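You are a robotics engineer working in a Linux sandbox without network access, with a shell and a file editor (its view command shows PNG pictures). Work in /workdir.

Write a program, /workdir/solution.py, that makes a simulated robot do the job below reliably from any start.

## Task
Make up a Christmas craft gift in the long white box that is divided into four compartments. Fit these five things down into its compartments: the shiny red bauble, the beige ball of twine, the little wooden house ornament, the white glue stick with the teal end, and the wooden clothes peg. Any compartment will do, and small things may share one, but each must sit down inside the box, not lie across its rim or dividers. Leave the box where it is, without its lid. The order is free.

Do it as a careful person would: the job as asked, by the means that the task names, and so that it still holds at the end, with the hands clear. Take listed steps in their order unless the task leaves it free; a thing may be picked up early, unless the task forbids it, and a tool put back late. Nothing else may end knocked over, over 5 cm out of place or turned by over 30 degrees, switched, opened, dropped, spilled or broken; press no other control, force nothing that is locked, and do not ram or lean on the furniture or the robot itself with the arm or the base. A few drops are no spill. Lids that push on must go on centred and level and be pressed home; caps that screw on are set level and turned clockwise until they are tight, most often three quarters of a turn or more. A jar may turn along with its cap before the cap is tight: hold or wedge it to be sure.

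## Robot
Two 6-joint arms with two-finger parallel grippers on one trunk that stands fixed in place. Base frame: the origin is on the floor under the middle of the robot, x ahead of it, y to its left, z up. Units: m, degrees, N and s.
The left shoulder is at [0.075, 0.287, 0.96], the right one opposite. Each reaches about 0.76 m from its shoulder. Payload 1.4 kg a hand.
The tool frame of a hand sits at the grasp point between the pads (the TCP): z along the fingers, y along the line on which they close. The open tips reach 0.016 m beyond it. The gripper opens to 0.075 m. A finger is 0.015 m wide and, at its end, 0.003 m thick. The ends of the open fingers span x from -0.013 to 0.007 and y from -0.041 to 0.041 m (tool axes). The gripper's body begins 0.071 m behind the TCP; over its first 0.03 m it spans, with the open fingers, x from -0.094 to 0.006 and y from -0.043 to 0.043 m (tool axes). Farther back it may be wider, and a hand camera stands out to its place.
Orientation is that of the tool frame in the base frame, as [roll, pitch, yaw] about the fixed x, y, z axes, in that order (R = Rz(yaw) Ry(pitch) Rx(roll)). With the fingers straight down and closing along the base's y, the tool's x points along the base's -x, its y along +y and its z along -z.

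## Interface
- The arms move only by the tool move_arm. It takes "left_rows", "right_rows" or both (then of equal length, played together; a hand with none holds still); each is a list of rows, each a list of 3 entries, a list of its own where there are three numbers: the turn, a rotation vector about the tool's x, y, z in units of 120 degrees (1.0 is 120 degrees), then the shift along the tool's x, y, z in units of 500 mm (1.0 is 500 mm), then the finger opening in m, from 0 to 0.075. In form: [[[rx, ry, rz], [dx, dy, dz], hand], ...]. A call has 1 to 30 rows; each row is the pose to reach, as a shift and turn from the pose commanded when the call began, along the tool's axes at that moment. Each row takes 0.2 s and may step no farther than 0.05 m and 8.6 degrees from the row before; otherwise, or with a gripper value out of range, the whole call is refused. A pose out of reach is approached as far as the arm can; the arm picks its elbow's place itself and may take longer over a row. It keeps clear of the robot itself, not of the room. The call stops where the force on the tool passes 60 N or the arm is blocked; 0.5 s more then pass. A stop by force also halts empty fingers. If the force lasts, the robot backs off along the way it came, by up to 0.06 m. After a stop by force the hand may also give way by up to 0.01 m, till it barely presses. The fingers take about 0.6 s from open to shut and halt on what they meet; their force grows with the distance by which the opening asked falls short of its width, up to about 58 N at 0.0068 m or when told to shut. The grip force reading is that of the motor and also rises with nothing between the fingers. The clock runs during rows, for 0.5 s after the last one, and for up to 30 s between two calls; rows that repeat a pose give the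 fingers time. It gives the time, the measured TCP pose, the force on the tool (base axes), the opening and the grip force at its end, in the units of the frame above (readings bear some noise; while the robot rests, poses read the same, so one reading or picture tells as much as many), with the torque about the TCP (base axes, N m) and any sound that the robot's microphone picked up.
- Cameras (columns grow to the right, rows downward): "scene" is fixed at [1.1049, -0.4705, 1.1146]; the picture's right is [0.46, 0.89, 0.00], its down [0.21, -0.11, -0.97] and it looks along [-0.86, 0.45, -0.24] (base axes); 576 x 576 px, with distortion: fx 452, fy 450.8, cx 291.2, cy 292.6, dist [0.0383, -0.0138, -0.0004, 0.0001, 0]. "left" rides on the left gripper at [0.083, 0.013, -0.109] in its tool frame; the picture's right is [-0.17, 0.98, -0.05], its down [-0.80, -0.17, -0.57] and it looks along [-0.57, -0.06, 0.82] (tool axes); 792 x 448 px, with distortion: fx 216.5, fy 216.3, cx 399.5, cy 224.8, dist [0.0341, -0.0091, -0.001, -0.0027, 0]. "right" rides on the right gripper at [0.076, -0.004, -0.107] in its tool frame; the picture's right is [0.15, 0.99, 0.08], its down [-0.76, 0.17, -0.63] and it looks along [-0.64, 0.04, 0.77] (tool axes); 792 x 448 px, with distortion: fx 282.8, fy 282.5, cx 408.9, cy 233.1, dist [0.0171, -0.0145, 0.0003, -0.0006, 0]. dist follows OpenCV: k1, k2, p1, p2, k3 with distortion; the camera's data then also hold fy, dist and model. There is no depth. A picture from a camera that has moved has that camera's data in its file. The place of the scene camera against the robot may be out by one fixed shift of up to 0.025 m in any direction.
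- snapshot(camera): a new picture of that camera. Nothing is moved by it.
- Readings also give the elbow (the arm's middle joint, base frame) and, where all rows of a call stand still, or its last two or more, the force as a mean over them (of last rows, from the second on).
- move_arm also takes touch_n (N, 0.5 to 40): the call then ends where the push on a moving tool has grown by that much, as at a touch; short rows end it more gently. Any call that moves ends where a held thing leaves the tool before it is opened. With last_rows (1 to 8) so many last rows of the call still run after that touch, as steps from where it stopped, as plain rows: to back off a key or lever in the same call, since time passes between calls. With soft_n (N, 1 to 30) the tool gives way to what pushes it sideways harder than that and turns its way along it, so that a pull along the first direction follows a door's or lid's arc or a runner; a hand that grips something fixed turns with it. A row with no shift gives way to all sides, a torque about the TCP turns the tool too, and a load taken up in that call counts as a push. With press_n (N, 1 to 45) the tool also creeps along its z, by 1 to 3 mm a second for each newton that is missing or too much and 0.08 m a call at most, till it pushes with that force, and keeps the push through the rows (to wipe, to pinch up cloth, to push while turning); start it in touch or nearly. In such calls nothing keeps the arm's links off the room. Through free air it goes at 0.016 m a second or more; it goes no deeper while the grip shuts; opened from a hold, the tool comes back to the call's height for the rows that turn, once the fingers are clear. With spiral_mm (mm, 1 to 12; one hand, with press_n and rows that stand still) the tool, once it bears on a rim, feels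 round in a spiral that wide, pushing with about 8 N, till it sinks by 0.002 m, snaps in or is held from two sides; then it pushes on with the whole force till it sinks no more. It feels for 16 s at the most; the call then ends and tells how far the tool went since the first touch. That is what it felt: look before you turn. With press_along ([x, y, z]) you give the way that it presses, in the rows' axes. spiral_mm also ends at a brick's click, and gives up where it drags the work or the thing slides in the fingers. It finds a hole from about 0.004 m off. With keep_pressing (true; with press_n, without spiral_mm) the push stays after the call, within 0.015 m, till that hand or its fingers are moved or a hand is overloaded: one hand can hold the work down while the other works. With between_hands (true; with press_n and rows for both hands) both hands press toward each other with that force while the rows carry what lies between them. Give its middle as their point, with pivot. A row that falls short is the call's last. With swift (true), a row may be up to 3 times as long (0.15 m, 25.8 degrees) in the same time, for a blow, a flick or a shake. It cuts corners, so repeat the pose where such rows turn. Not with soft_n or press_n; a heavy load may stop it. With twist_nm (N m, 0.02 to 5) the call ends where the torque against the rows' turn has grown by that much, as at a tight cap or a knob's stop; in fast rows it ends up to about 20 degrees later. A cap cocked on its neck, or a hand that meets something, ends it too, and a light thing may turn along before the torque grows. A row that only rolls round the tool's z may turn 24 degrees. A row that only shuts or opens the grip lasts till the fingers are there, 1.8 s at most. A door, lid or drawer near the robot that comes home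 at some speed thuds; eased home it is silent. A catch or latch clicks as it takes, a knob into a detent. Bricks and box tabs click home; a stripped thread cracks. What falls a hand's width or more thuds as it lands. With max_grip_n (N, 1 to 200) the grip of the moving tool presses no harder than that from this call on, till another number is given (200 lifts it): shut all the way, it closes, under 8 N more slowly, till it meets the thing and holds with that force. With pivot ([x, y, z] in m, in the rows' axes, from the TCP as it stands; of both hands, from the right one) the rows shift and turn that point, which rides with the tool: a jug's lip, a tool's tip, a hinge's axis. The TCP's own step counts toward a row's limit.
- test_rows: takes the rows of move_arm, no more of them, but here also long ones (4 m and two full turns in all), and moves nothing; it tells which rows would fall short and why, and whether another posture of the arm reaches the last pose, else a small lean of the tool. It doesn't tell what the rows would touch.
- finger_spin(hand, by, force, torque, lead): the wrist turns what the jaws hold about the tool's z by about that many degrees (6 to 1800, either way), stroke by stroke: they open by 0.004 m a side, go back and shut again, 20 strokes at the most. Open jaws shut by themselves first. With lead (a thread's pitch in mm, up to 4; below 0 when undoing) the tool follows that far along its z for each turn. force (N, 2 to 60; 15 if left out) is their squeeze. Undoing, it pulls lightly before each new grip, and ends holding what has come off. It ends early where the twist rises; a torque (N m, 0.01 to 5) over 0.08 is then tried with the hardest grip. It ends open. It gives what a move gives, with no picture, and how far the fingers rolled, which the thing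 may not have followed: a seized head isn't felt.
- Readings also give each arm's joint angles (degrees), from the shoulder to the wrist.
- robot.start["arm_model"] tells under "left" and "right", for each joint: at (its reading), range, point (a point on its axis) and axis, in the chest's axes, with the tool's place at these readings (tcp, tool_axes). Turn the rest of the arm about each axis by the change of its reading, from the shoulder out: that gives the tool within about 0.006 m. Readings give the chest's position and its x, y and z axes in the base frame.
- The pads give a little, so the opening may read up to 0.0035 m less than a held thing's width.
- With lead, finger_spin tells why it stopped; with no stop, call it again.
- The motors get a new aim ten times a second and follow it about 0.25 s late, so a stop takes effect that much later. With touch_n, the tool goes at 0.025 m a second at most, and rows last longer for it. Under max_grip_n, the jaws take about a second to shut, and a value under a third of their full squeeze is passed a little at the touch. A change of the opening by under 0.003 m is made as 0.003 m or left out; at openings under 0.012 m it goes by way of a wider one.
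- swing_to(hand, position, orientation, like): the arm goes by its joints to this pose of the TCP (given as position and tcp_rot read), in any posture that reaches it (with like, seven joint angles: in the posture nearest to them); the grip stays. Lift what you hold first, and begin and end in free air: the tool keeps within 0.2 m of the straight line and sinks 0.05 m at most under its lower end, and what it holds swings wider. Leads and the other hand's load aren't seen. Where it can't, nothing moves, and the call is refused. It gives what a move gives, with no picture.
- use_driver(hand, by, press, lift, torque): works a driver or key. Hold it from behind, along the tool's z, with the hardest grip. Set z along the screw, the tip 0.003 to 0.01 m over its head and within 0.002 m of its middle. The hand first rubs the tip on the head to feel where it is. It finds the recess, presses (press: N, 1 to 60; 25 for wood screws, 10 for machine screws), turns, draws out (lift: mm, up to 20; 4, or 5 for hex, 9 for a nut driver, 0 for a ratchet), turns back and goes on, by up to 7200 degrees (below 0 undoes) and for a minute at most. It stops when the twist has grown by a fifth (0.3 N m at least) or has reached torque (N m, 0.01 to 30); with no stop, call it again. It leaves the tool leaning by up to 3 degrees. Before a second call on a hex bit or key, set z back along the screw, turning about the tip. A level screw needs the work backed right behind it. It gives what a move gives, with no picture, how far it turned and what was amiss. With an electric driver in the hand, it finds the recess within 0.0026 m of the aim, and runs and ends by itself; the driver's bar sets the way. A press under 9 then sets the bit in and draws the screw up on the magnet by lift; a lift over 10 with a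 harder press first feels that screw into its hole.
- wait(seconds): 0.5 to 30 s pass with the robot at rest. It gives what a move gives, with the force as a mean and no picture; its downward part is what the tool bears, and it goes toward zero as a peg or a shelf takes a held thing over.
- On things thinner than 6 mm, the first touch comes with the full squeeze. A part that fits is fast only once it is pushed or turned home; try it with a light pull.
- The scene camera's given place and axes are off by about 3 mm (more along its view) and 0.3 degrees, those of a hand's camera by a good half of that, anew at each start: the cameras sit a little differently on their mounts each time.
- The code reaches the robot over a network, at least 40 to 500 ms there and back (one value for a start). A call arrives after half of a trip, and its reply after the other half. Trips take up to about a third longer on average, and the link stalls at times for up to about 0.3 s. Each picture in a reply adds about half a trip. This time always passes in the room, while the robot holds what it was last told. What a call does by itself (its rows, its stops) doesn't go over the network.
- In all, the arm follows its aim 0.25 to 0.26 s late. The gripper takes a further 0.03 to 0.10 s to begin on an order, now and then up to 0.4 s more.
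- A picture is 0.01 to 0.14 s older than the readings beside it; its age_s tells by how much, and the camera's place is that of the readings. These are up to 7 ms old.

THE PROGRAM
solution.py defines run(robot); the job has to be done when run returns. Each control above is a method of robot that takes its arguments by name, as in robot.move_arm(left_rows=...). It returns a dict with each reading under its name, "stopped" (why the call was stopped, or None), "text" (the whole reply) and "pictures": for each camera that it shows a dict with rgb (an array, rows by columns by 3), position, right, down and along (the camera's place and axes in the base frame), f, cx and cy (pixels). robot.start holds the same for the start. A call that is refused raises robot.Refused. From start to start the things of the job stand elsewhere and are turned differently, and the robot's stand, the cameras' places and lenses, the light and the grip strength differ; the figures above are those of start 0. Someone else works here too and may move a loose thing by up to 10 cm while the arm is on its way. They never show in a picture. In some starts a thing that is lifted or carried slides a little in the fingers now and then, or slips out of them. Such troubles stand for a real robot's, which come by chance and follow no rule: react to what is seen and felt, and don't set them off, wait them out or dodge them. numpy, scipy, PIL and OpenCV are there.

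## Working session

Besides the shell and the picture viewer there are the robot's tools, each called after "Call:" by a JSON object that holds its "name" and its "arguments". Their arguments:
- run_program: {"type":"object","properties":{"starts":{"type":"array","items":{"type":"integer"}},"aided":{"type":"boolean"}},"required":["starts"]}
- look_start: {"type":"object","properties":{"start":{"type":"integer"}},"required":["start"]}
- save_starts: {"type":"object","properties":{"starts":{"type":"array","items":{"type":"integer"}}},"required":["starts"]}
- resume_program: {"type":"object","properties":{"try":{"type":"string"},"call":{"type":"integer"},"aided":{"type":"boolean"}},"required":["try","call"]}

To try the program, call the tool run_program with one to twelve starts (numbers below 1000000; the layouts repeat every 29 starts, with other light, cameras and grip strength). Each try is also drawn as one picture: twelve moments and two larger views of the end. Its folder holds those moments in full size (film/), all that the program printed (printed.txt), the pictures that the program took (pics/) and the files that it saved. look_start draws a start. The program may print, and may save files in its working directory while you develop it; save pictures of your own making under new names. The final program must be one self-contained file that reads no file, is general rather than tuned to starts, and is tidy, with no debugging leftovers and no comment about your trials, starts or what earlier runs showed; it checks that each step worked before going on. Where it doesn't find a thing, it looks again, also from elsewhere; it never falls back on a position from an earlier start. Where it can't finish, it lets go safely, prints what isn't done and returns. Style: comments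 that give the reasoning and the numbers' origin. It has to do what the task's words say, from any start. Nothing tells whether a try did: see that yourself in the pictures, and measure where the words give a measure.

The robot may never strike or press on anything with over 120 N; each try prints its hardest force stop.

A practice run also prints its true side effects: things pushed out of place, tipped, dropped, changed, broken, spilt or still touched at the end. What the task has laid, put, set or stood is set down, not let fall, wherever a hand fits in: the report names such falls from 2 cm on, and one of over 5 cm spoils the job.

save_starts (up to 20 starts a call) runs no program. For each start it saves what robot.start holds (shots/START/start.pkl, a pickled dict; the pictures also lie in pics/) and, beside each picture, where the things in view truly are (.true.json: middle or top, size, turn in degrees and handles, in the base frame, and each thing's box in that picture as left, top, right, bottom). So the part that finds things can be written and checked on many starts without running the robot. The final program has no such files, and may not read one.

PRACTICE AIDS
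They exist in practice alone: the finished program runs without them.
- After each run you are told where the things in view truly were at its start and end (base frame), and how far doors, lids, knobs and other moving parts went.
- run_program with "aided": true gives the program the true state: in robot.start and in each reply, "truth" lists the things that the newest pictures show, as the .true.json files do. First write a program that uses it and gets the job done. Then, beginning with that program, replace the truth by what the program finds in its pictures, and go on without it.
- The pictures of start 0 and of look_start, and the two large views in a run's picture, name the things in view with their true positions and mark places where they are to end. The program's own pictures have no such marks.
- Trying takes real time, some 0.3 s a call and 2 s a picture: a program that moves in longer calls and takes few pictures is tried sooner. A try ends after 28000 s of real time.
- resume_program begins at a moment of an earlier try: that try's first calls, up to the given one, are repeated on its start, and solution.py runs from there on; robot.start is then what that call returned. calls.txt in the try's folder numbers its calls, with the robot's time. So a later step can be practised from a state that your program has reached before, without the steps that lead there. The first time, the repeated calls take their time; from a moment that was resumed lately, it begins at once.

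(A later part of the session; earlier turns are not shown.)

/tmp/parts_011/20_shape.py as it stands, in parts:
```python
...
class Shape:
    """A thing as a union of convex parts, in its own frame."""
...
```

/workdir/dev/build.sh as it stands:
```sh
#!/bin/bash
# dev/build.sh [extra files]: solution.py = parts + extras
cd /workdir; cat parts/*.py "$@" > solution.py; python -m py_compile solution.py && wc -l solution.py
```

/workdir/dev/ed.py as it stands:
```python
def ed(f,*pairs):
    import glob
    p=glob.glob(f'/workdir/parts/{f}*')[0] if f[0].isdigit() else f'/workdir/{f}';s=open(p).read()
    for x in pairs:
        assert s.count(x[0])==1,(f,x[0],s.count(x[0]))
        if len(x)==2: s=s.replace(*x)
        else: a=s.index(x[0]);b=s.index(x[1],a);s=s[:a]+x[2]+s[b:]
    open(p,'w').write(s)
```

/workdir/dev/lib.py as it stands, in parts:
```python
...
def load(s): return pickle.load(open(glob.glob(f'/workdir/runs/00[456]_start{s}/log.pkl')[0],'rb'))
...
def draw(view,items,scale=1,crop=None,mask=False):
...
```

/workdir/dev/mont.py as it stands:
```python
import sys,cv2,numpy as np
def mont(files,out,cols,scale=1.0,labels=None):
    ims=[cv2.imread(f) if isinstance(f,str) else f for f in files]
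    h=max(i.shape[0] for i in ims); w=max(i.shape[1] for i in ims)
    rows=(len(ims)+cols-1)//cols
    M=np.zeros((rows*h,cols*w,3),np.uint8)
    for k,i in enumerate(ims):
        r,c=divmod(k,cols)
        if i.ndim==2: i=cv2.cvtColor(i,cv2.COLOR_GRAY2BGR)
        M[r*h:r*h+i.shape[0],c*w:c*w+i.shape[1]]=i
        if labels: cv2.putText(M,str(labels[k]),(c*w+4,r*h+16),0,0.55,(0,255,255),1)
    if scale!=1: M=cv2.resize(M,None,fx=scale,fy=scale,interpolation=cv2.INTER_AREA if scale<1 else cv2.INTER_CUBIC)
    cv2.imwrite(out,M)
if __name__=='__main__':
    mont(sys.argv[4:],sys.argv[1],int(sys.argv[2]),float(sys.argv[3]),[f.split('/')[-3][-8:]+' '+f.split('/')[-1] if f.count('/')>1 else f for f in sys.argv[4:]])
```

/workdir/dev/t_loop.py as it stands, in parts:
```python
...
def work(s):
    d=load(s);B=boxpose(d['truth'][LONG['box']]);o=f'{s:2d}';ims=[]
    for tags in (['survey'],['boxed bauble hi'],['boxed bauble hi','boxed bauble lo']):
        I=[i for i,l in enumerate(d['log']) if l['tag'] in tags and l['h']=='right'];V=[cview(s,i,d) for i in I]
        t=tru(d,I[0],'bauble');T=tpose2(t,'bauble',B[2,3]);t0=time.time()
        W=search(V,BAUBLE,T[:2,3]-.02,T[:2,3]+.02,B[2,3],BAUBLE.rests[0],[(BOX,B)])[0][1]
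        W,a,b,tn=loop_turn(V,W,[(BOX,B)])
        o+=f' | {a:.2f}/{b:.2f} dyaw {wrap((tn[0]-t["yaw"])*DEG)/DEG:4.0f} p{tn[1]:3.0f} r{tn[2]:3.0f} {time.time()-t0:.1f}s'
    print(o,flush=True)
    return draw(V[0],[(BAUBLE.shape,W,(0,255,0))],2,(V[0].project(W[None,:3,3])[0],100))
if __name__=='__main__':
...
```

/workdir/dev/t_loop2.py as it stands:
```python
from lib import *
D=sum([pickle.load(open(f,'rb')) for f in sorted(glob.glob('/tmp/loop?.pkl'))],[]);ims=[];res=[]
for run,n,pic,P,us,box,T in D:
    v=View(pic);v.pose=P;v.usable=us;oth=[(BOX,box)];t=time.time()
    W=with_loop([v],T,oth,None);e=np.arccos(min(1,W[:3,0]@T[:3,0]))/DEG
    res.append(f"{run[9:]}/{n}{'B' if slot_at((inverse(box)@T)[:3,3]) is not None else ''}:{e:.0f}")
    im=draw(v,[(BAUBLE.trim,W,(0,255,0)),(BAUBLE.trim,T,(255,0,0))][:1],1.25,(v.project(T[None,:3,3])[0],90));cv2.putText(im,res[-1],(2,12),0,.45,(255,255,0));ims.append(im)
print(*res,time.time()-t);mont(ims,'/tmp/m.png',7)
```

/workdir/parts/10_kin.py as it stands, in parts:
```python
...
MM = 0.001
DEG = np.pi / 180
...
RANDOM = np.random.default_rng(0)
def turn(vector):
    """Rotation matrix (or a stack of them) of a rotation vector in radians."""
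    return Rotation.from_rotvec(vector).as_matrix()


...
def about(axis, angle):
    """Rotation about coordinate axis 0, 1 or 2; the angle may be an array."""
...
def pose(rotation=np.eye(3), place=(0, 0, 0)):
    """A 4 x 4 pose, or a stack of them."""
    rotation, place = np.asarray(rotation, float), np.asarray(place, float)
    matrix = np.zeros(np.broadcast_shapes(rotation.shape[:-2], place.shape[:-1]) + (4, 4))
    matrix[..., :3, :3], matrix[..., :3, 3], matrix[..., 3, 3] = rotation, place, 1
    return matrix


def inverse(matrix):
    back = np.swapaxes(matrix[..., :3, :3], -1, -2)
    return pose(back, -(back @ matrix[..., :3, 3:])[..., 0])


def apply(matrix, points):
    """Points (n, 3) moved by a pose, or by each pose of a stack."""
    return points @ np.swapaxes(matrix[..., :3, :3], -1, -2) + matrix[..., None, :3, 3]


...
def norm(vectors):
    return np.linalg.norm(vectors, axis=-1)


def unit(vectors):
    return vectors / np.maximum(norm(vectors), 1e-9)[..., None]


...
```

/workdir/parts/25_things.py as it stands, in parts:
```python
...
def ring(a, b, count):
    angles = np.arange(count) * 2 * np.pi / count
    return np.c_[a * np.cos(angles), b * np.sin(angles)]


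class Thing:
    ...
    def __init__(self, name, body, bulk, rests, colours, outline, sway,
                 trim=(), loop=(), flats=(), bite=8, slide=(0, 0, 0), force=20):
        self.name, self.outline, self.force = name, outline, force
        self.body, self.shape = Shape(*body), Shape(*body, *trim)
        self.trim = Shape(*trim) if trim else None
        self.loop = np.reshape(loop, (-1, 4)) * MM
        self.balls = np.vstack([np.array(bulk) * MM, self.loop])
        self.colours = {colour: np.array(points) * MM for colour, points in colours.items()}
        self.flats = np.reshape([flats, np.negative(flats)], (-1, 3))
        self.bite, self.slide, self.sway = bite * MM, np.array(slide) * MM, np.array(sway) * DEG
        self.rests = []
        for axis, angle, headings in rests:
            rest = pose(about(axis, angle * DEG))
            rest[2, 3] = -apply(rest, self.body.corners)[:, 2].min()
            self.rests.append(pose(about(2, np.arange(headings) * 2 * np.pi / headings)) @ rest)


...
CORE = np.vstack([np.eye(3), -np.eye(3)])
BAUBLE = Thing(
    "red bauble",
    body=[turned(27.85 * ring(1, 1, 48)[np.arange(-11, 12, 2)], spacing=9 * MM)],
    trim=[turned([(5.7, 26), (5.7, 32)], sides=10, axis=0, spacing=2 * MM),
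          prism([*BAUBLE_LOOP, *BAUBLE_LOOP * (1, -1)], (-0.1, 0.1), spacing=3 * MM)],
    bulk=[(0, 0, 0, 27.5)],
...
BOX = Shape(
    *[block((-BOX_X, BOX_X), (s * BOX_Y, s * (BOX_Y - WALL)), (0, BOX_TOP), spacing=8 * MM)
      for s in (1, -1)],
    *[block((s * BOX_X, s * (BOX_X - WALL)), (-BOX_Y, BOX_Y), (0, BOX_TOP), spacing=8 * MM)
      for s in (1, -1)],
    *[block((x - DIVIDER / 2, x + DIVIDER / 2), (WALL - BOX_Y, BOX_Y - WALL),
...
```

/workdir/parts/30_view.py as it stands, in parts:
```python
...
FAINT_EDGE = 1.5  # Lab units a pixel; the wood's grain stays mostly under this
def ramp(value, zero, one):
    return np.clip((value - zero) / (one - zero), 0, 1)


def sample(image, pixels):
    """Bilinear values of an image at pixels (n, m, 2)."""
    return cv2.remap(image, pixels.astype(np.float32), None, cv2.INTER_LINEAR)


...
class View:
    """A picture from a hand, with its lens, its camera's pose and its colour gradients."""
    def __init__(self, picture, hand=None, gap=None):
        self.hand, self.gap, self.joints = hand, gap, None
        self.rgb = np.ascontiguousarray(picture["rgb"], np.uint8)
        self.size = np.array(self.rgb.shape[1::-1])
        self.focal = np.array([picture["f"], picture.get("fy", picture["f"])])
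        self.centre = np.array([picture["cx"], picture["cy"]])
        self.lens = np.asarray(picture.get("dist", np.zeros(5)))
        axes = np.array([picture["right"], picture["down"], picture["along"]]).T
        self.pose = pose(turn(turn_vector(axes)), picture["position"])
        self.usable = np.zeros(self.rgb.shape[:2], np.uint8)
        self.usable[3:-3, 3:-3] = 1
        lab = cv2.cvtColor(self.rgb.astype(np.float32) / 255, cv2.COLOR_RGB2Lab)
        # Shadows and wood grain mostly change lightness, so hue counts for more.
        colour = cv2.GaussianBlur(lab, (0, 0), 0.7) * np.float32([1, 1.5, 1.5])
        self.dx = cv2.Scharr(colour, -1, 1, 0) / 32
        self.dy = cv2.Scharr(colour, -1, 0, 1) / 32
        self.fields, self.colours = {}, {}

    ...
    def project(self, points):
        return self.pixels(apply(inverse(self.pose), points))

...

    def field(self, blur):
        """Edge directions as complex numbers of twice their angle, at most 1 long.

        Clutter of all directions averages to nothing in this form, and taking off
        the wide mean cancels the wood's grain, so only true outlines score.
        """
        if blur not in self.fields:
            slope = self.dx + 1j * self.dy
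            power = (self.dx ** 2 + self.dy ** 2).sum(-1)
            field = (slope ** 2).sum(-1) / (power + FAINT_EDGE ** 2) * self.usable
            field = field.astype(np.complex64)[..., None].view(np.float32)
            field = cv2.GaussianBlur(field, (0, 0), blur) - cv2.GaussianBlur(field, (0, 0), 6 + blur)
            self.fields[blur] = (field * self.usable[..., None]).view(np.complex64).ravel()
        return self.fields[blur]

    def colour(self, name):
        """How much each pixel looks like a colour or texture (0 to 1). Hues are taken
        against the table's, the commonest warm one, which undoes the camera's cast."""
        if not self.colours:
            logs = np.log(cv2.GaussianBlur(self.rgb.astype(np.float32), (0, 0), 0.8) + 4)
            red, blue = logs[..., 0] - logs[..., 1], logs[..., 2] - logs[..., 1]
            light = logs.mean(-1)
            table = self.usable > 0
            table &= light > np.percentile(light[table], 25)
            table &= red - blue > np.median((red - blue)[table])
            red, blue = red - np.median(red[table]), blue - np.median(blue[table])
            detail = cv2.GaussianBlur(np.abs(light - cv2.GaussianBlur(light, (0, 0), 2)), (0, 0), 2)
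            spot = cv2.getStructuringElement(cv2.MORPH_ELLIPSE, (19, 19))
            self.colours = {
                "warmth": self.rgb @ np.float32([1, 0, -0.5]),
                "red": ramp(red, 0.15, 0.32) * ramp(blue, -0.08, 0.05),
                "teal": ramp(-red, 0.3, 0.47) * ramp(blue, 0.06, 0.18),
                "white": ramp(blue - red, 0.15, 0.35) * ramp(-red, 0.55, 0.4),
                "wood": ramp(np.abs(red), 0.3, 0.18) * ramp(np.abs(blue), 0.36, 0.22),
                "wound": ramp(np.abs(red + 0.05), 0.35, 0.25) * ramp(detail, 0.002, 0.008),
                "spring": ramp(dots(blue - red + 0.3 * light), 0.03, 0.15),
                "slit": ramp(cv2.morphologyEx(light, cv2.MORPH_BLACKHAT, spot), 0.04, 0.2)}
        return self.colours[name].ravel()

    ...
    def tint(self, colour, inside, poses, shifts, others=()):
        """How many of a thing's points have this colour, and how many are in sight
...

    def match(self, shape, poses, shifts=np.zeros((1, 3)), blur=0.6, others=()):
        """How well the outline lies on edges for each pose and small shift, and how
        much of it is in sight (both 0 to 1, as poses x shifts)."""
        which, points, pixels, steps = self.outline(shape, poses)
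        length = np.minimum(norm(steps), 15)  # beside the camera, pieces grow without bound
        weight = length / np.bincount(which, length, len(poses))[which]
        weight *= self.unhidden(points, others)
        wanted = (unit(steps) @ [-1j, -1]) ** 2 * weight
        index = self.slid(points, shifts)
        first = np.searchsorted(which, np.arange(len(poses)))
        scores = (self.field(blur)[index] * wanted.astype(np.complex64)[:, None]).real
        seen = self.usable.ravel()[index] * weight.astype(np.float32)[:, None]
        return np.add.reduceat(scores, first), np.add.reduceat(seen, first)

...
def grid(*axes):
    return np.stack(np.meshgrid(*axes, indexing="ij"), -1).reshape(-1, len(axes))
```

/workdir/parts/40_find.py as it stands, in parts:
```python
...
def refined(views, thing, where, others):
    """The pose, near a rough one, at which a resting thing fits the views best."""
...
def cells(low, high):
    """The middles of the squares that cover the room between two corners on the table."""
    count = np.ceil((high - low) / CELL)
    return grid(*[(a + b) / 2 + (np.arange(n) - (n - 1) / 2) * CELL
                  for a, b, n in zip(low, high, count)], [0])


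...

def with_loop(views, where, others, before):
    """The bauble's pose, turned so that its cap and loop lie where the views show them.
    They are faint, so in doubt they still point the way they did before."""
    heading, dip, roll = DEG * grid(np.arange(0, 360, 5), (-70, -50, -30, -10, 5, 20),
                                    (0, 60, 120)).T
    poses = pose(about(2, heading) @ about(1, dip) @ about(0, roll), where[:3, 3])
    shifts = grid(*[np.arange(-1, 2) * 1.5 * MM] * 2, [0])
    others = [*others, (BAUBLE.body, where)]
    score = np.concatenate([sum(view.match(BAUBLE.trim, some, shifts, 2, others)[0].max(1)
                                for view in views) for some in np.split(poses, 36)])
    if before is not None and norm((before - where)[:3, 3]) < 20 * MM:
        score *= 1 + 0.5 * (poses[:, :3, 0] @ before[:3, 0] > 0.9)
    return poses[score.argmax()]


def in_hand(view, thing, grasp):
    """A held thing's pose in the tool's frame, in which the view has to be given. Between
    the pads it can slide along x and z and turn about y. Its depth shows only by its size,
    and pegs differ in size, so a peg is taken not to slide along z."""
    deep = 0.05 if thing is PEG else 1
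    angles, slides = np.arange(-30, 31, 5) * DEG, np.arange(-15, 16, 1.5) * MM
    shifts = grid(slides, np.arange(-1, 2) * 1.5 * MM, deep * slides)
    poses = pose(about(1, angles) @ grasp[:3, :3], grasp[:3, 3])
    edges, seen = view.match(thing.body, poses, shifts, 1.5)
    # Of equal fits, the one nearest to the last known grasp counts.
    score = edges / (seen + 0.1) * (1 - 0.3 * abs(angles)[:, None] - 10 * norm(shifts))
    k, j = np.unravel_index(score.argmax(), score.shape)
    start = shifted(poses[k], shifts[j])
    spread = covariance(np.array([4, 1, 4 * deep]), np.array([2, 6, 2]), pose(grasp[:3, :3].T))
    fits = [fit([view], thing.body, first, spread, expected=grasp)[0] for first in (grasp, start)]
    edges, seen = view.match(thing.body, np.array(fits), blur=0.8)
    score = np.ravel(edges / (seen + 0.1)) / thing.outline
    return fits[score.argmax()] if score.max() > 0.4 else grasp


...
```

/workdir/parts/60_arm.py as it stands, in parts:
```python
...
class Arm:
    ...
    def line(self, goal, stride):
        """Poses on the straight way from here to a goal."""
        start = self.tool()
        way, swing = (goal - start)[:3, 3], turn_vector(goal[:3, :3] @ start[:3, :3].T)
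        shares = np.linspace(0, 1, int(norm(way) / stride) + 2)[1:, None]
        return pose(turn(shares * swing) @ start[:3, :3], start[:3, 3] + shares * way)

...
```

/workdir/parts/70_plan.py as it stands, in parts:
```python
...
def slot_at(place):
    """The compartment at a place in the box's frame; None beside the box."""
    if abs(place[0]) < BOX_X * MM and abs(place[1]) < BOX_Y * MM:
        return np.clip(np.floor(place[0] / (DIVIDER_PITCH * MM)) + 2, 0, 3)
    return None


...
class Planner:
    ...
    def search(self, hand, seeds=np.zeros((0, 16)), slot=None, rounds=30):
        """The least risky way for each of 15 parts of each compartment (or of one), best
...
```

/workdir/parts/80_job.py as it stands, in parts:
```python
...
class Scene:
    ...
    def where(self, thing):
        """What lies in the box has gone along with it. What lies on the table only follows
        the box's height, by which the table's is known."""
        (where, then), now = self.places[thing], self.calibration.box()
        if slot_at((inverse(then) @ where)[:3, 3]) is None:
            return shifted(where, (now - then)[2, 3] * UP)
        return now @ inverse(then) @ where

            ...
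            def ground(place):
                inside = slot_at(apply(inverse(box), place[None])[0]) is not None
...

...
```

View /tmp/m.png

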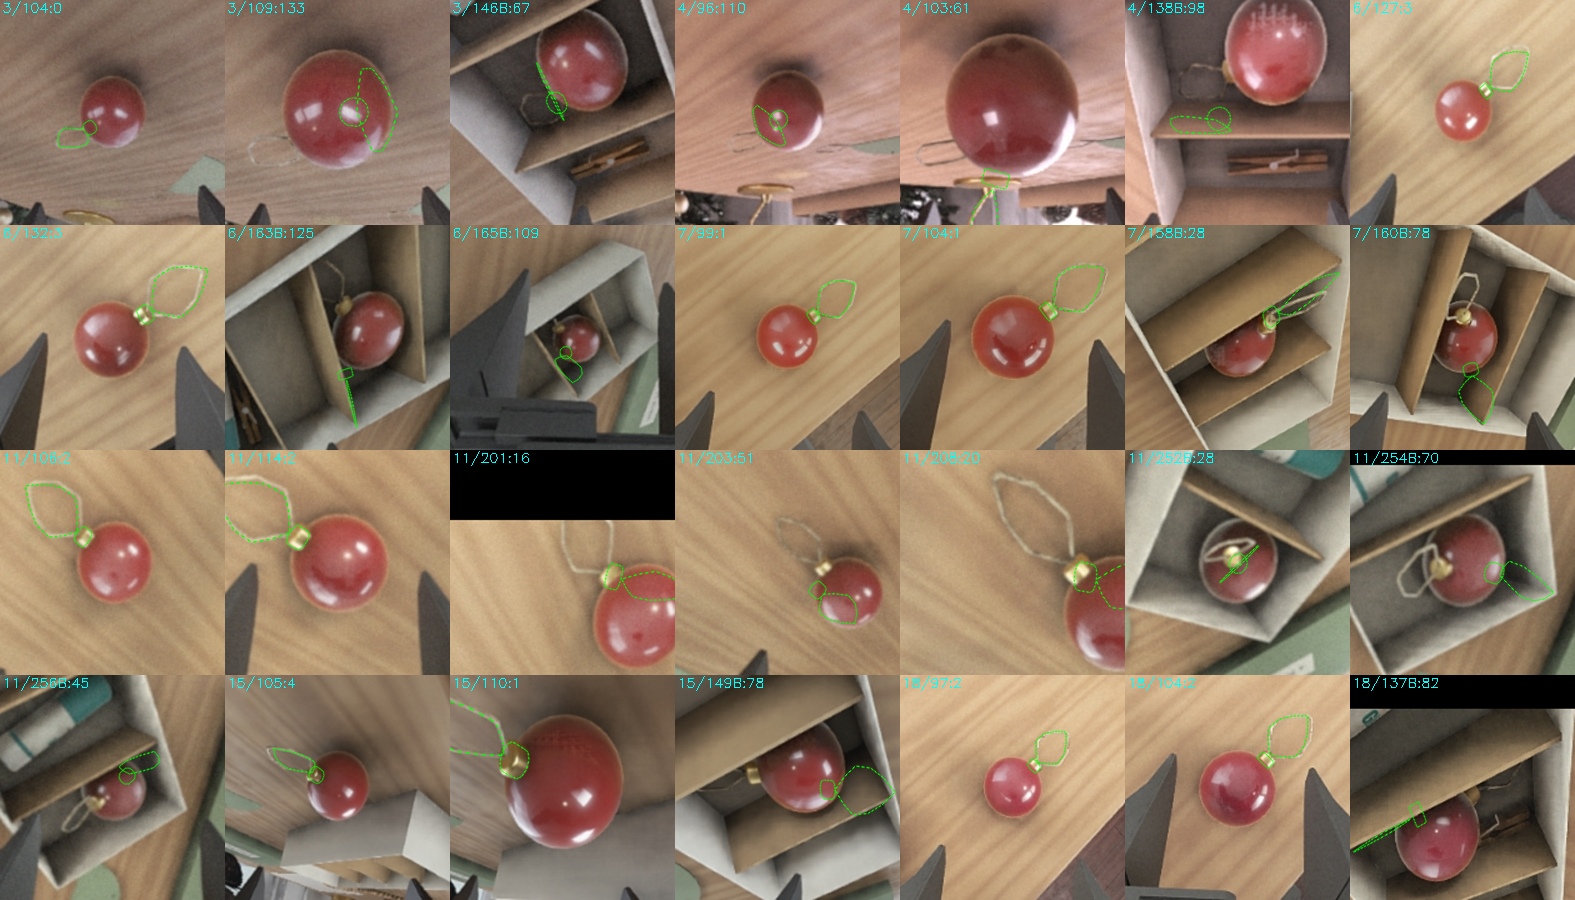

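```bash
cd /workdir/dev && python - <<'E'
from ed import ed
ed('30',('''        colour = cv2.GaussianBlur(lab, (0, 0), 0.7) * np.float32([1, 1.5, 1.5])
        self.dx = cv2.Scharr(colour, -1, 1, 0) / 32
        self.dy = cv2.Scharr(colour, -1, 0, 1) / 32
''','''        self.lab = cv2.GaussianBlur(lab, (0, 0), 0.7) * np.float32([1, 1.5, 1.5])
        self.dx = cv2.Scharr(self.lab, -1, 1, 0) / 32
        self.dy = cv2.Scharr(self.lab, -1, 0, 1) / 32
'''),('    def field(self, blur):','    def colour(self, name):','''    def edges(self):
        """Edge directions as complex numbers of twice their angle, at most 1 long."""
        power = (self.dx ** 2 + self.dy ** 2).sum(-1)
        return ((self.dx + 1j * self.dy) ** 2).sum(-1) / (power + FAINT_EDGE ** 2)

    def threads(self):
        """The same for thin lines: they differ in like manner from both their sides."""
        pixels, field = np.indices(self.size).T, 0
        for x, y in ring(1, 1, 16)[:8]:
            one, other = (sample(self.lab, pixels + (away * x, away * y)) - self.lab
                          for away in (-3.5, 3.5))
            power = np.maximum((one * other - (one - other) ** 2 / 4).sum(-1), 0)
            field = field + (x + 1j * y) ** 2 * power / 4
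        return field / (abs(field) + FAINT_EDGE ** 2)

    def field(self, kind, blur):
        """Edges or threads, blurred. Clutter of all directions then averages to nothing,
        and taking off the wide mean cancels the wood's grain."""
        if (kind, blur) not in self.fields:
            field = np.complex64(kind(self) * self.usable)[..., None].view(np.float32)
            near, wide = (cv2.GaussianBlur(field, (0, 0), width) for width in (blur, 6 + blur))
            self.fields[kind, blur] = ((near - wide) * self.usable[..., None]).view(np.complex64)
        return self.fields[kind, blur].ravel()

'''),('blur=0.6, others=()):','blur=0.6, others=(), kind=edges):'),('self.field(blur)[index]','self.field(kind, blur)[index]'),
('''                "white":''','''                "gold": ramp(-blue, 0.05, 0.25) * ramp(red, 0.05, -0.05),
                "white":'''))
ed('40',('def with_loop','def in_hand','''def loop_match(view, poses, others=()):
    """How well the bauble's gold cap and its loop of thread show, for poses round one
    middle. What is hidden counts for nothing, what ought to show and does not against."""
    shifts = np.vstack([np.zeros(3), 1.5 * MM * CORE])
    others = [*others, (BAUBLE.body, poses[0])]
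    thread, seen = view.match(Shape(BAUBLE.shape.parts[-1]), poses, shifts, 1.5, others,
                              View.threads)
    gold, shown = view.tint("gold", (2.5 * CORE + (30, 0, 0)) * MM, poses, shifts, others) / 6
    return (thread - 0.08 * seen + GW * (gold - 0.25 * shown)).max(1)
GW=0.15

def with_loop(views, where, others, before):
    """The bauble's pose, turned so that its loop lies where the views show it. In doubt
    it still points the way it did before. At a dip of 22 degrees it is on the ground."""
    heading, dip, roll = DEG * grid(np.arange(0, 360, 8), np.arange(-82, 23, 8), (0, 45, 90, 135)).T
    turns = about(2, heading) @ about(1, dip) @ about(0, roll)
    for scatter in 8, 4, 2, 0:
        poses = pose(turns, where[:3, 3])
        score = np.concatenate([sum(loop_match(view, some, others) for view in views)
                                for some in np.split(poses, len(poses) // 60)])
        if before is not None and norm((before - where)[:3, 3]) < 20 * MM:
            score += 0.06 * ramp(turns[:, :, 0] @ before[:3, 0], 0.8, 1)
        best = turns[np.argsort(-score)[:12]]
        turns = turn(RANDOM.normal(0, scatter * DEG, (15, 12, 3)).reshape(-1, 3) * (3, 1, 1))
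        turns = np.vstack([best, (np.tile(best, (15, 1, 1)) @ turns)[12:]])
    with_loop.s=score.max()
    return pose(best[0], where[:3, 3])


'''))
ed('dev/t_loop2.py',(':{e:.0f}"',':{e:.0f} {with_loop.s:.2f}"'))
E
cd ..; python dev/t_loop2.py
```

```text
3/104:1 0.23 3/109:2 0.21 3/146B:143 0.10 4/96:0 0.20 4/103:1 0.23 4/138B:118 0.11 6/127:3 0.25 6/132:4 0.28 6/163B:153 0.08 6/165B:76 0.13 7/99:7 0.24 7/104:5 0.30 7/158B:98 0.27 7/160B:18 0.19 11/106:3 0.29 11/114:2 0.27 11/201:115 0.09 11/203:10 0.19 11/208:12 0.10 11/252B:132 0.11 11/254B:102 0.16 11/256B:102 0.17 15/105:60 0.12 15/110:3 0.17 15/149B:145 0.13 18/97:3 0.22 18/104:9 0.22 18/137B:135 0.20 0.532599687576294
```

View /tmp/m.png

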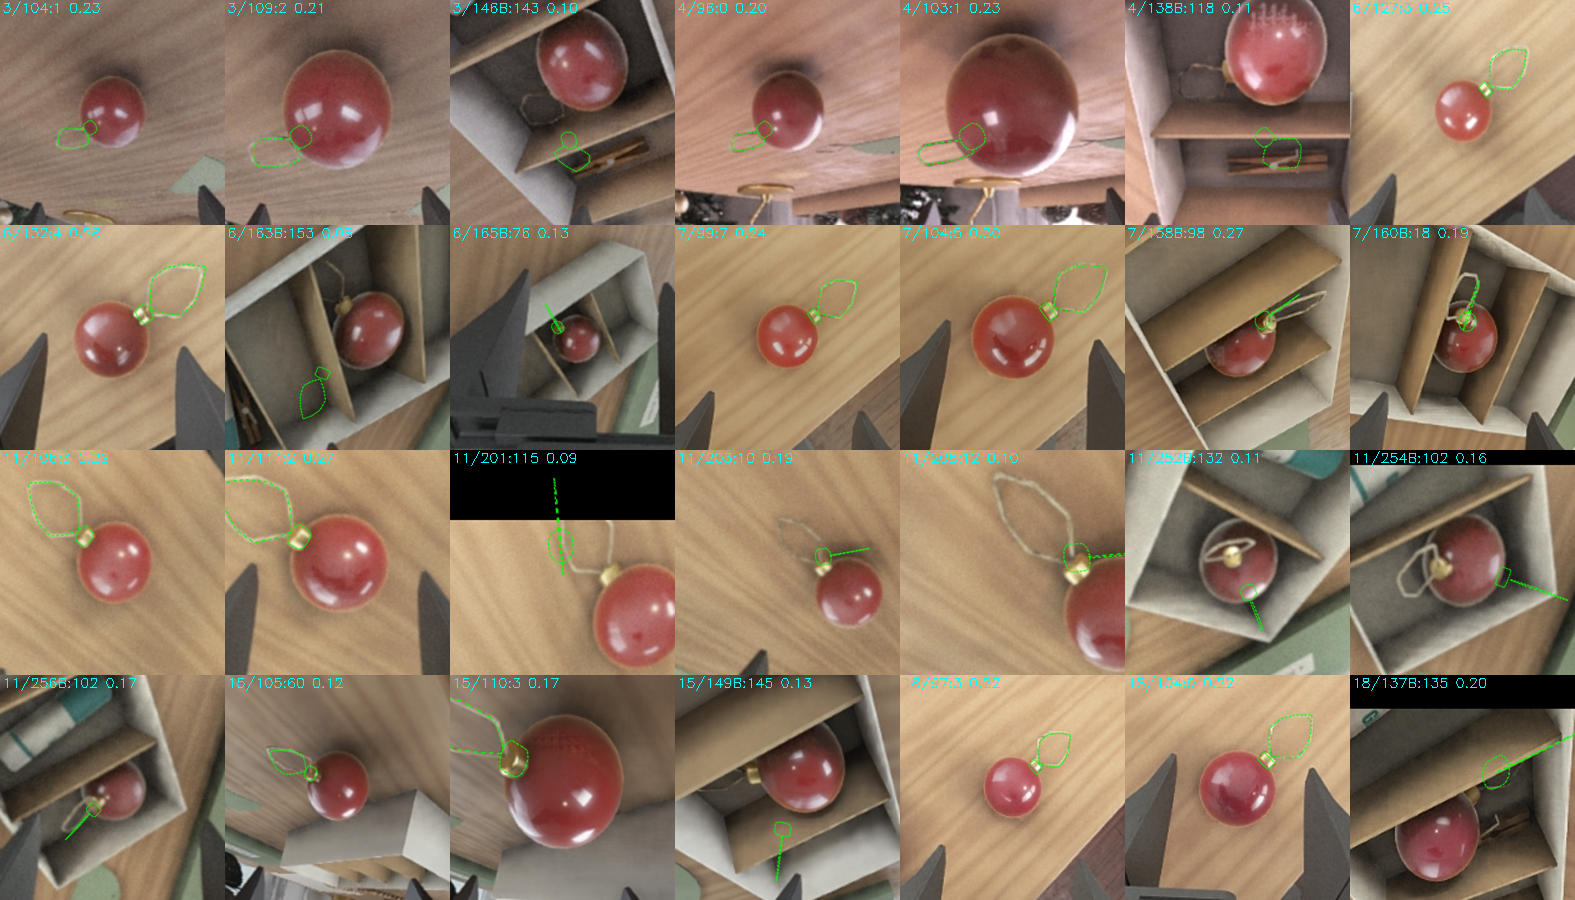

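```bash
cd /workdir && cat > dev/fix_loop.py <<'E'
from lib import *
for f in glob.glob('/tmp/loop?.pkl'):
    O=[]
    for run,n,pic,P,us,box,T in pickle.load(open(f,'rb')):
        v=View(pic);v.pose=P;v.usable=us;oth=[(BOX,box)];c=apply(T,np.array([[.0235,0,0]]))[0]
        ins=slot_at(apply(inverse(box),c[None])[0]) is not None
        W=search([v],BAUBLE,cells(c[:2]-.04,c[:2]+.04),BAUBLE.rests[0],lambda p:box[2,3]+ins*.004,oth)[0];W=refined([v],BAUBLE,W,oth)
        d=c-W[:3,3];O.append((run,n,pic,P,us,box,pose(about(2,np.arctan2(d[1],d[0]))@about(1,-np.arcsin(T[2,0])),W[:3,3])))
    pickle.dump(O,open(f,'wb'))
E
python dev/fix_loop.py; python dev/t_loop2.py
```

```text
3/104:1 0.22 3/109:5 0.22 3/146B:20 0.19 4/96:9 0.21 4/103:2 0.22 4/138B:9 0.09 6/127:2 0.25 6/132:4 0.28 6/163B:22 0.14 6/165B:95 0.17 7/99:3 0.24 7/104:4 0.30 7/158B:92 0.25 7/160B:18 0.18 11/106:1 0.29 11/114:3 0.28 11/201:11 0.18 11/203:163 0.18 11/208:165 0.15 11/252B:130 0.12 11/254B:107 0.15 11/256B:22 0.17 15/105:56 0.12 15/110:2 0.17 15/149B:152 0.05 18/97:2 0.22 18/104:7 0.22 18/137B:20 0.12 0.6331520080566406
```

View /tmp/m.png

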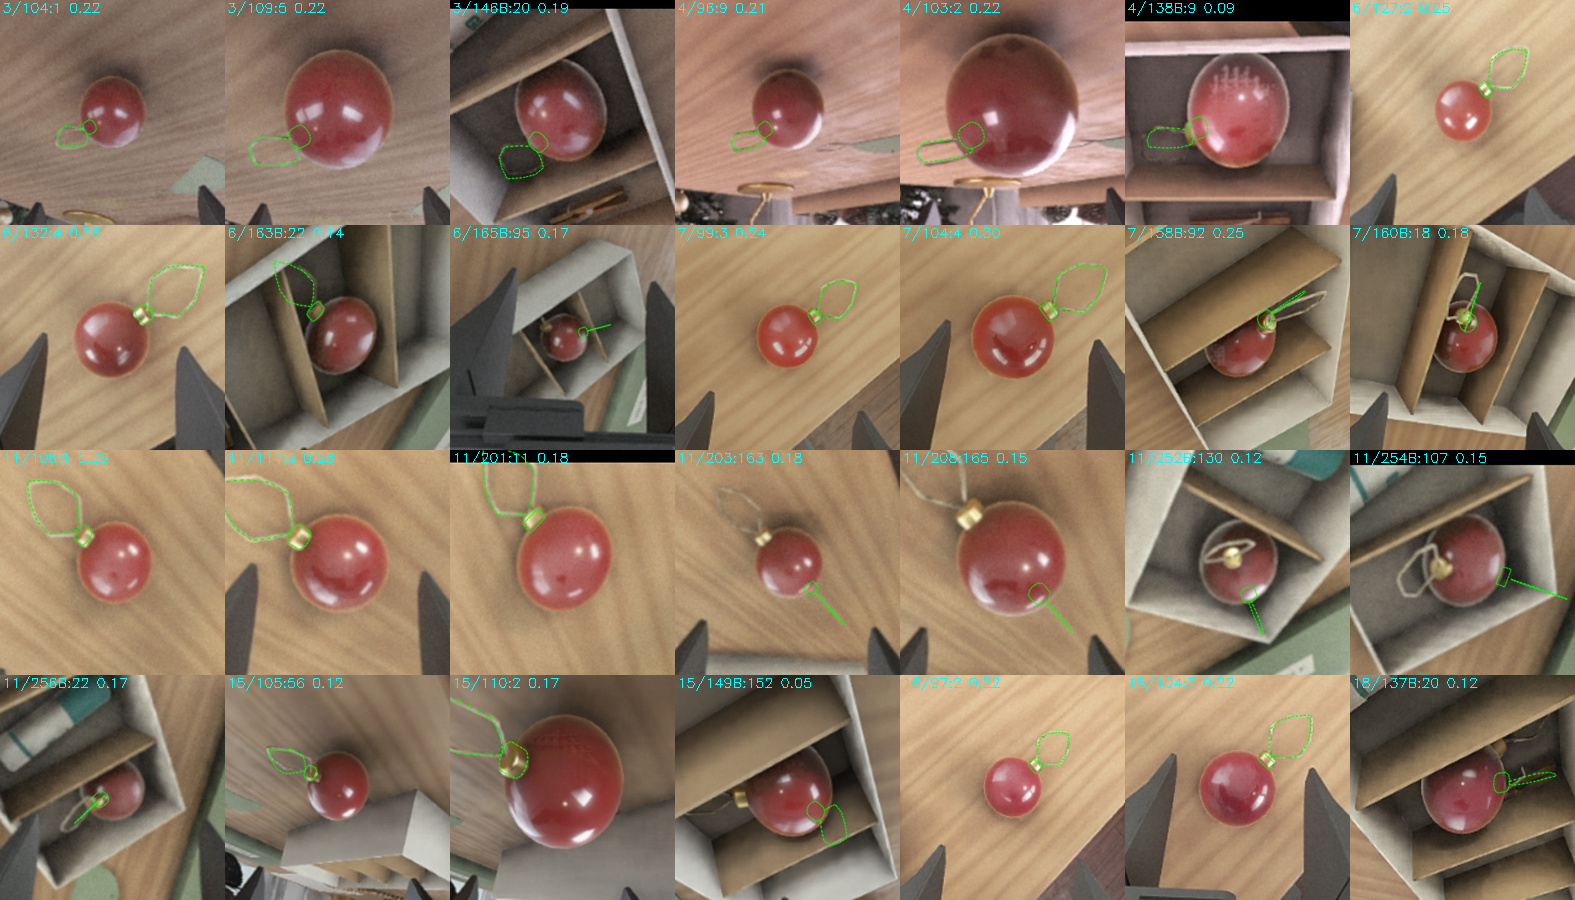

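```bash
cd /workdir/dev && python - <<'E'
from ed import ed
ed('40',('''    return (thread - 0.08 * seen''','''    square = abs(unit((inverse(poses) @ view.pose)[:, :3, 3])[:, 2:])
    thread *= ramp(square, -0.25, 0.35)  # edge on, both its sides would score on one line
    return (thread - 0.08 * seen'''))
E
cd ..; python - <<'E'
import sys;sys.path.insert(0,'dev')
from lib import *
D=sum([pickle.load(open(f,'rb')) for f in sorted(glob.glob('/tmp/loop?.pkl'))],[]);ims=[]
for run,n,pic,P,us,box,T in D[2::2]:
    v=View(pic);v.pose=P;v.usable=us;c=(v.project(T[None,:3,3])[0],80)
    g=v.colour('gold').reshape(us.shape);t=abs(v.threads())
    a=draw(v,[],1,c);v.rgb=np.uint8(np.dstack([g,t,t])*255);ims.append(np.vstack([a,draw(v,[],1,c)]))
mont(ims,'/tmp/m2.png',7)
E
python dev/t_loop2.py
```

```text
3/104:1 0.22 3/109:4 0.21 3/146B:19 0.20 4/96:8 0.21 4/103:2 0.22 4/138B:6 0.04 6/127:2 0.26 6/132:4 0.29 6/163B:22 0.14 6/165B:88 0.09 7/99:3 0.24 7/104:4 0.30 7/158B:87 0.18 7/160B:14 0.12 11/106:1 0.29 11/114:3 0.28 11/201:11 0.18 11/203:27 0.16 11/208:8 0.15 11/252B:135 0.09 11/254B:140 0.06 11/256B:110 0.11 15/105:54 0.12 15/110:2 0.18 15/149B:152 0.05 18/97:2 0.22 18/104:7 0.22 18/137B:24 0.08 0.5525271892547607
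```

View /tmp/m2.png

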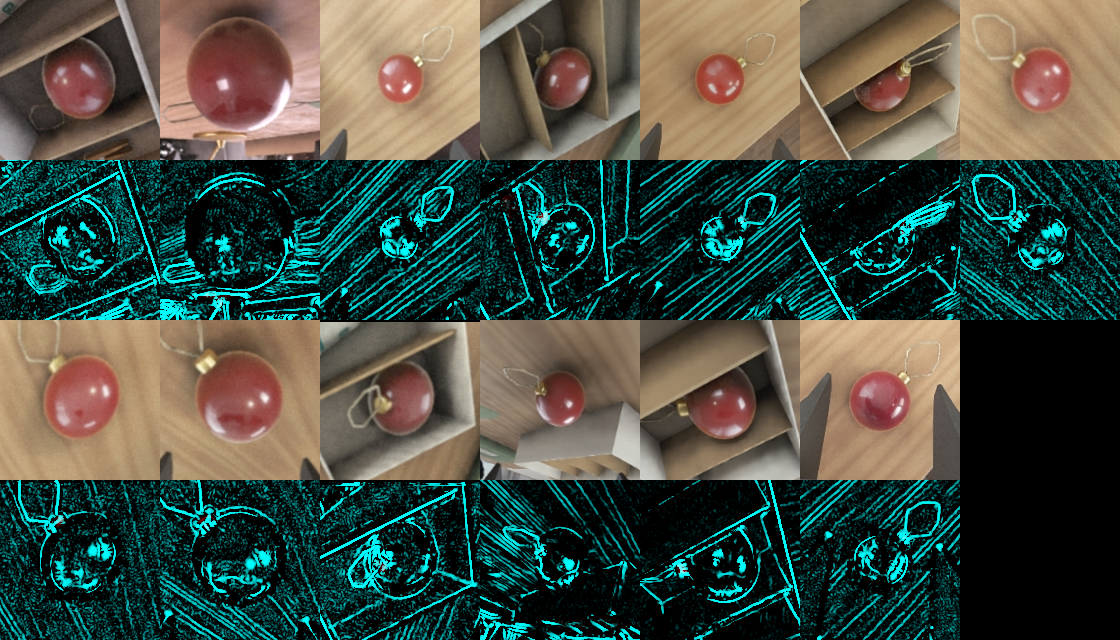

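```bash
cd /workdir/dev && python - <<'E'
from ed import ed
ed('30',('''                "gold": ramp(-blue, 0.05, 0.25) * ramp(red, 0.05, -0.05),
''',''))
ed('40',('def loop_match','def in_hand','''def loop_match(view, poses, blur, others):
    """How well the bauble's cap and its loop of thread show, for poses round one middle.
    What is hidden counts for nothing, what ought to show and does not against."""
    shifts = np.vstack([np.zeros(3), 1.5 * MM * CORE])
    others = [*others, (BAUBLE.body, poses[0])]
    cap, loop = map(Shape, BAUBLE.shape.parts[1:])
    thread, thread_seen = view.match(loop, poses, shifts, blur, others, View.threads)
    edges, cap_seen = view.match(cap, poses, shifts, blur / 2, others)
    brass, shown = view.tint("wood", (3 * CORE + (30, 0, 0)) * MM, poses, shifts, others)
    # Edge on, both sides of the loop would score on one and the same line.
    square = ramp(abs(unit((inverse(poses) @ view.pose)[:, :3, 3])[:, 2:]), -0.25, 0.35)
    return (blur * (thread * square + GW * edges * brass / (shown + 0.1))
            - 0.1 * thread_seen - 0.15*GW * cap_seen).max(1)
GW=float(__import__('os').environ.get('GW',.3))

def with_loop(views, where, others, before):
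    """The bauble's pose, turned so that its loop lies where the views show it. In doubt
    it still points the way it did before. At a dip of 22 degrees it is on the ground."""
    heading, dip, roll = DEG * grid(np.arange(0, 360, 8), np.arange(-82, 23, 8), (0, 45, 90, 135)).T
    turns = about(2, heading) @ about(1, dip) @ about(0, roll)
    for blur in 4, 3, 2, 1.5, 1.5:
        poses = pose(turns, where[:3, 3])
        score = np.concatenate([sum(loop_match(view, some, blur, others) for view in views)
                                for some in np.split(poses, len(poses) // 120)])
        if before is not None and norm((before - where)[:3, 3]) < 20 * MM:
            score += 0.1 * ramp(turns[:, :, 0] @ before[:3, 0], 0.8, 1)
        best = turns[np.argsort(-score)[:24]]
        tries = np.linspace(0, 2 * blur * DEG, 480)[:, None] * RANDOM.normal(0, (3, 1, 1), (480, 3))
        turns = np.tile(best, (20, 1, 1)) @ turn(tries)
    with_loop.s=score.max()
    return pose(best[0], where[:3, 3])


'''))
E
cd ..; for g in 0 .6 .3; do GW=$g python dev/t_loop2.py; done
```

```text
3/104:1 0.36 3/109:3 0.36 3/146B:21 0.32 4/96:8 0.33 4/103:70 0.38 4/138B:10 0.17 6/127:1 0.46 6/132:2 0.47 6/163B:40 0.30 6/165B:39 0.19 7/99:4 0.38 7/104:4 0.44 7/158B:88 0.30 7/160B:13 0.21 11/106:4 0.50 11/114:4 0.49 11/201:9 0.31 11/203:12 0.31 11/208:10 0.31 11/252B:17 0.21 11/254B:29 0.47 11/256B:26 0.26 15/105:57 0.23 15/110:1 0.37 15/149B:105 0.10 18/97:0 0.41 18/104:3 0.40 18/137B:23 0.16 1.5915007591247559
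3/104:4 0.37 3/109:3 0.35 3/146B:20 0.30 4/96:9 0.33 4/103:65 0.34 4/138B:85 0.33 6/127:6 0.71 6/132:2 0.78 6/163B:21 0.51 6/165B:47 0.38 7/99:1 0.64 7/104:8 0.68 7/158B:15 0.43 7/160B:13 0.44 11/106:2 0.83 11/114:0 0.76 11/201:5 0.61 11/203:11 0.68 11/208:11 0.57 11/252B:26 0.43 11/254B:28 0.70 11/256B:36 0.51 15/105:68 0.36 15/110:2 0.38 15/149B:25 0.36 18/97:2 0.54 18/104:2 0.64 18/137B:27 0.29 1.4184236526489258
3/104:1 0.35 3/109:3 0.36 3/146B:20 0.31 4/96:9 0.33 4/103:68 0.36 4/138B:86 0.22 6/127:5 0.58 6/132:2 0.63 6/163B:22 0.34 6/165B:48 0.23 7/99:0 0.51 7/104:2 0.56 7/158B:17 0.31 7/160B:13 0.32 11/106:2 0.65 11/114:0 0.60 11/201:5 0.46 11/203:12 0.49 11/208:10 0.44 11/252B:26 0.28 11/254B:29 0.58 11/256B:36 0.38 15/105:5 0.25 15/110:2 0.37 15/149B:26 0.19 18/97:0 0.47 18/104:2 0.51 18/137B:28 0.18 1.4145047664642334
```

View /tmp/m.png

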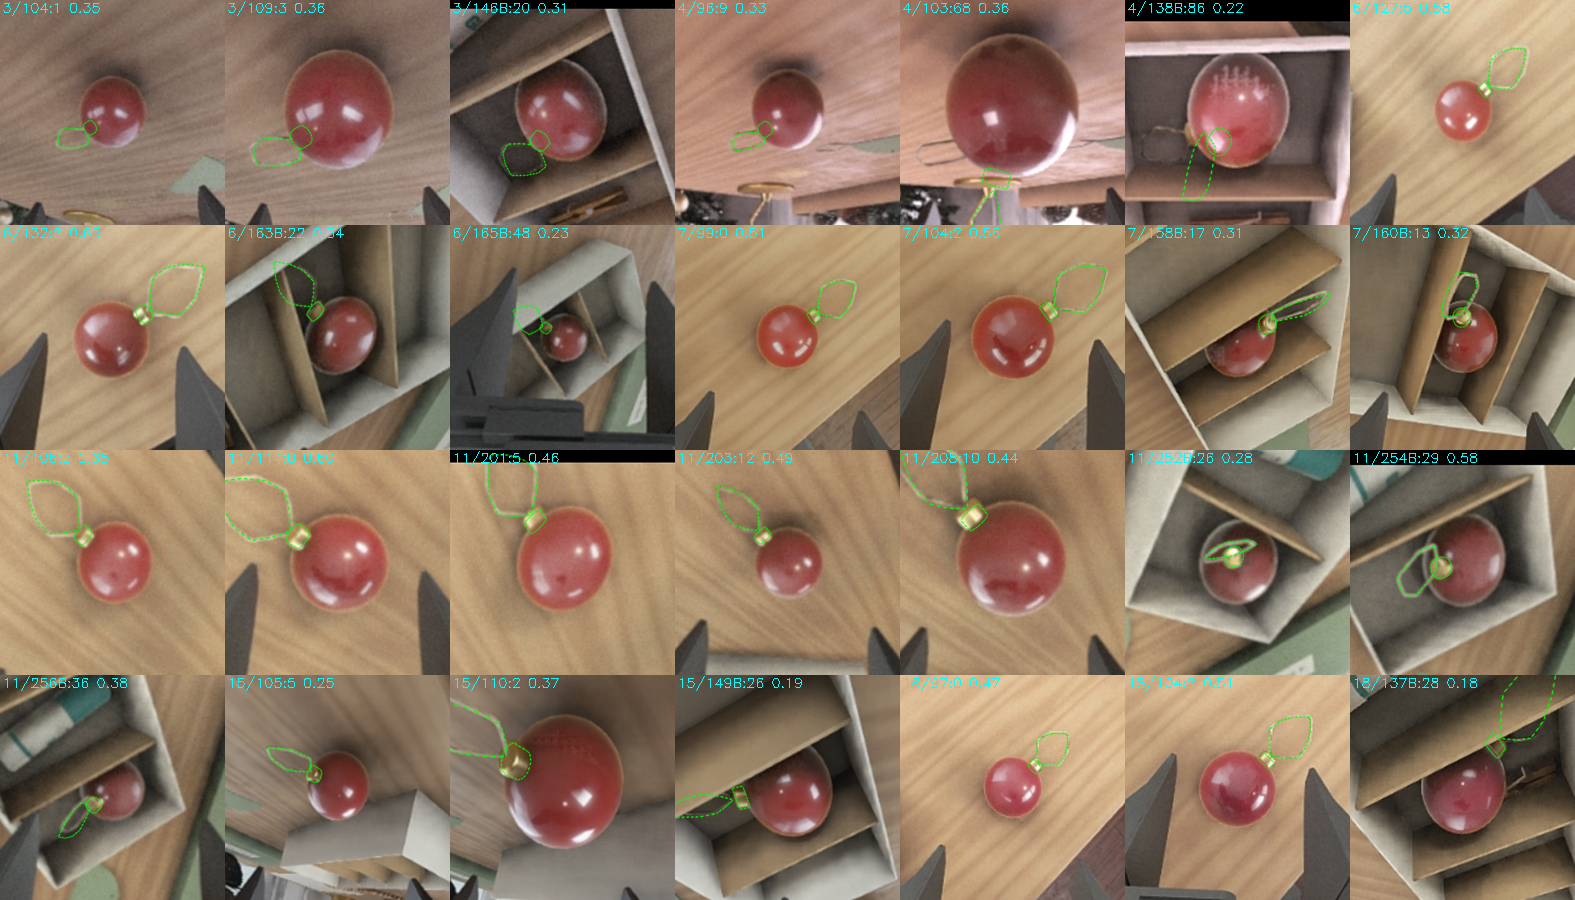

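```bash
cd /workdir/dev && python - <<'E'
from ed import ed
ed('40',('''GW * edges * brass / (shown + 0.1))
            - 0.1 * thread_seen - 0.15*GW * cap_seen).max(1)
GW=float(__import__('os').environ.get('GW',.3))
''','''0.35 * edges * brass / (shown + 0.1))
            - 0.1 * thread_seen - 0.05 * cap_seen).max(1)

'''),('    with_loop.s=score.max()\n',''),('def loop_match(view, poses, blur, others):','def loop_match(view, poses, blur, others=()):'),
('''    return fits[score.argmax()] if score.max() > 0.4 else grasp
''','''    found = fits[score.argmax()] if score.max() > 0.4 else grasp
    if thing is BAUBLE:  # only its loop shows how it is turned
        angles = np.arange(-90, 91, 2) * DEG
        poses = pose(about(1, angles) @ grasp[:3, :3], found[:3, 3])
        return poses[(loop_match(view, poses, 3) - 0.1 * ramp(abs(angles), 0, 15 * DEG)).argmax()]
    return found
'''))
ed('25',('        self.trim = Shape(*trim) if trim else None\n',''))
ed('dev/t_loop2.py',(' {with_loop.s:.2f}',''),('(BAUBLE.trim,W,(0,255,0)),(BAUBLE.trim,T,(255,0,0))','(BAUBLE.shape,W,(0,255,0))'))
E
cd ..; dev/build.sh dev/trace.py && time python dev/smoke.py 008_start0 8 | tail -5; grep -E "MEM|find" /tmp/smoke/log.txt | cut -c1-150; grep -h ODD runs/012_*/log.txt | cut -c1-200 | head -20
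```

```text
1829 solution.py
  File "/workdir/dev/smoke.py", line 14, in snapshot
    if s.n>LIM: raise KeyError('end')
                ^^^^^^^^^^^^^^^^^^^^^
KeyError: 'end'

[1 0s] MEM 162
[3 0s] MEM 223
[6 0s] MEM 304
[6 0s]  find_box True 7s
[13 0s] MEM 377
[13 0s]  find wooden house [6, 4, 2, 13, 11, 9] () -> 0.99 [145.2 254.5  28.6] rpy[  0.   0. 163.] 17s
[13 0s]  find ball of twine [6, 4, 2, 13, 11, 9] () -> 0.99 [-37.3 236.5  30.3] rpy[ -0.  -0. -18.] 2s
[13 0s] MEM 537
[13 0s]  find red bauble [6, 4, 2, 13, 11, 9] () -> 0.95 [-111.1 -238.6   24.4] rpy[  -0.  -12. -103.] 13s
[13 0s]  find glue stick [6, 4, 2, 13, 11, 9] () -> 1.18 [   6.7 -302.8   11.9] rpy[-0.  0. -7.] 5s
[13 0s]  find clothes peg [6, 4, 2, 13, 11, 9] () -> 0.96 [-161.4 -154.     4. ] rpy[  0.   0. -86.] 10s
[15 0s]  find clothes peg [15] (0.02,) -> 0.00 [-162.3 -153.7    4. ] rpy[  0.   0. -86.] 0s
[18 0s]  find clothes peg [18] (0.042, 0.75) -> 0.00 [-162.1 -153.4    4. ] rpy[  0.   0. -86.] 0s
[18 0s]  find clothes peg [18] (0.126, 0.75) -> 0.08 [-162.1 -153.4    4. ] rpy[  0.   0. -86.] 2s
real	1m17.319s
user	1m16.761s
sys	0m1.034s
```

```bash
cd /workdir/dev && python - <<'E'
from ed import ed
ed('30',('        if (kind, blur) not in self.fields:','    def colour(self, name):','''        if (kind, blur) not in self.fields:
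            field = np.complex64(kind(self) * self.usable)[..., None].view(np.float32)
            near, wide = (cv2.GaussianBlur(field, (0, 0), width) for width in (blur, 6 + blur))
            self.fields = dict(list(self.fields.items())[-1:])  # they are large: keep two
            self.fields[kind, blur] = ((near - wide) * self.usable[..., None]).view(np.complex64)
        return self.fields[kind, blur].ravel()

'''))
ed('40',('len(poses) // 120','len(poses) // 60'))
E
cd ..; dev/build.sh dev/trace.py && time python dev/smoke.py 008_start0 6 | tail -2; grep -E "MEM|find" /tmp/smoke/log.txt | cut -c1-150
```

```text
1830 solution.py
KeyError: 'end'

[1 0s] MEM 162
[3 0s] MEM 223
[6 0s] MEM 301
[6 0s]  find_box True 7s
[13 0s] MEM 356
[13 0s]  find wooden house [6, 4, 2, 13, 11, 9] () -> 0.99 [145.2 254.5  28.6] rpy[  0.   0. 163.] 19s
[13 0s]  find ball of twine [6, 4, 2, 13, 11, 9] () -> 0.99 [-37.3 236.5  30.3] rpy[ -0.  -0. -18.] 2s
[13 0s] MEM 377
[13 0s]  find red bauble [6, 4, 2, 13, 11, 9] () -> 0.95 [-111.1 -238.6   24.4] rpy[  -1.  -12. -104.] 13s
[13 0s]  find glue stick [6, 4, 2, 13, 11, 9] () -> 1.18 [   6.7 -302.8   11.9] rpy[-0.  0. -7.] 5s
[13 0s]  find clothes peg [6, 4, 2, 13, 11, 9] () -> 0.96 [-161.4 -154.     4. ] rpy[  0.   0. -86.] 9s
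real	1m13.476s
user	1m12.990s
sys	0m0.892s
```

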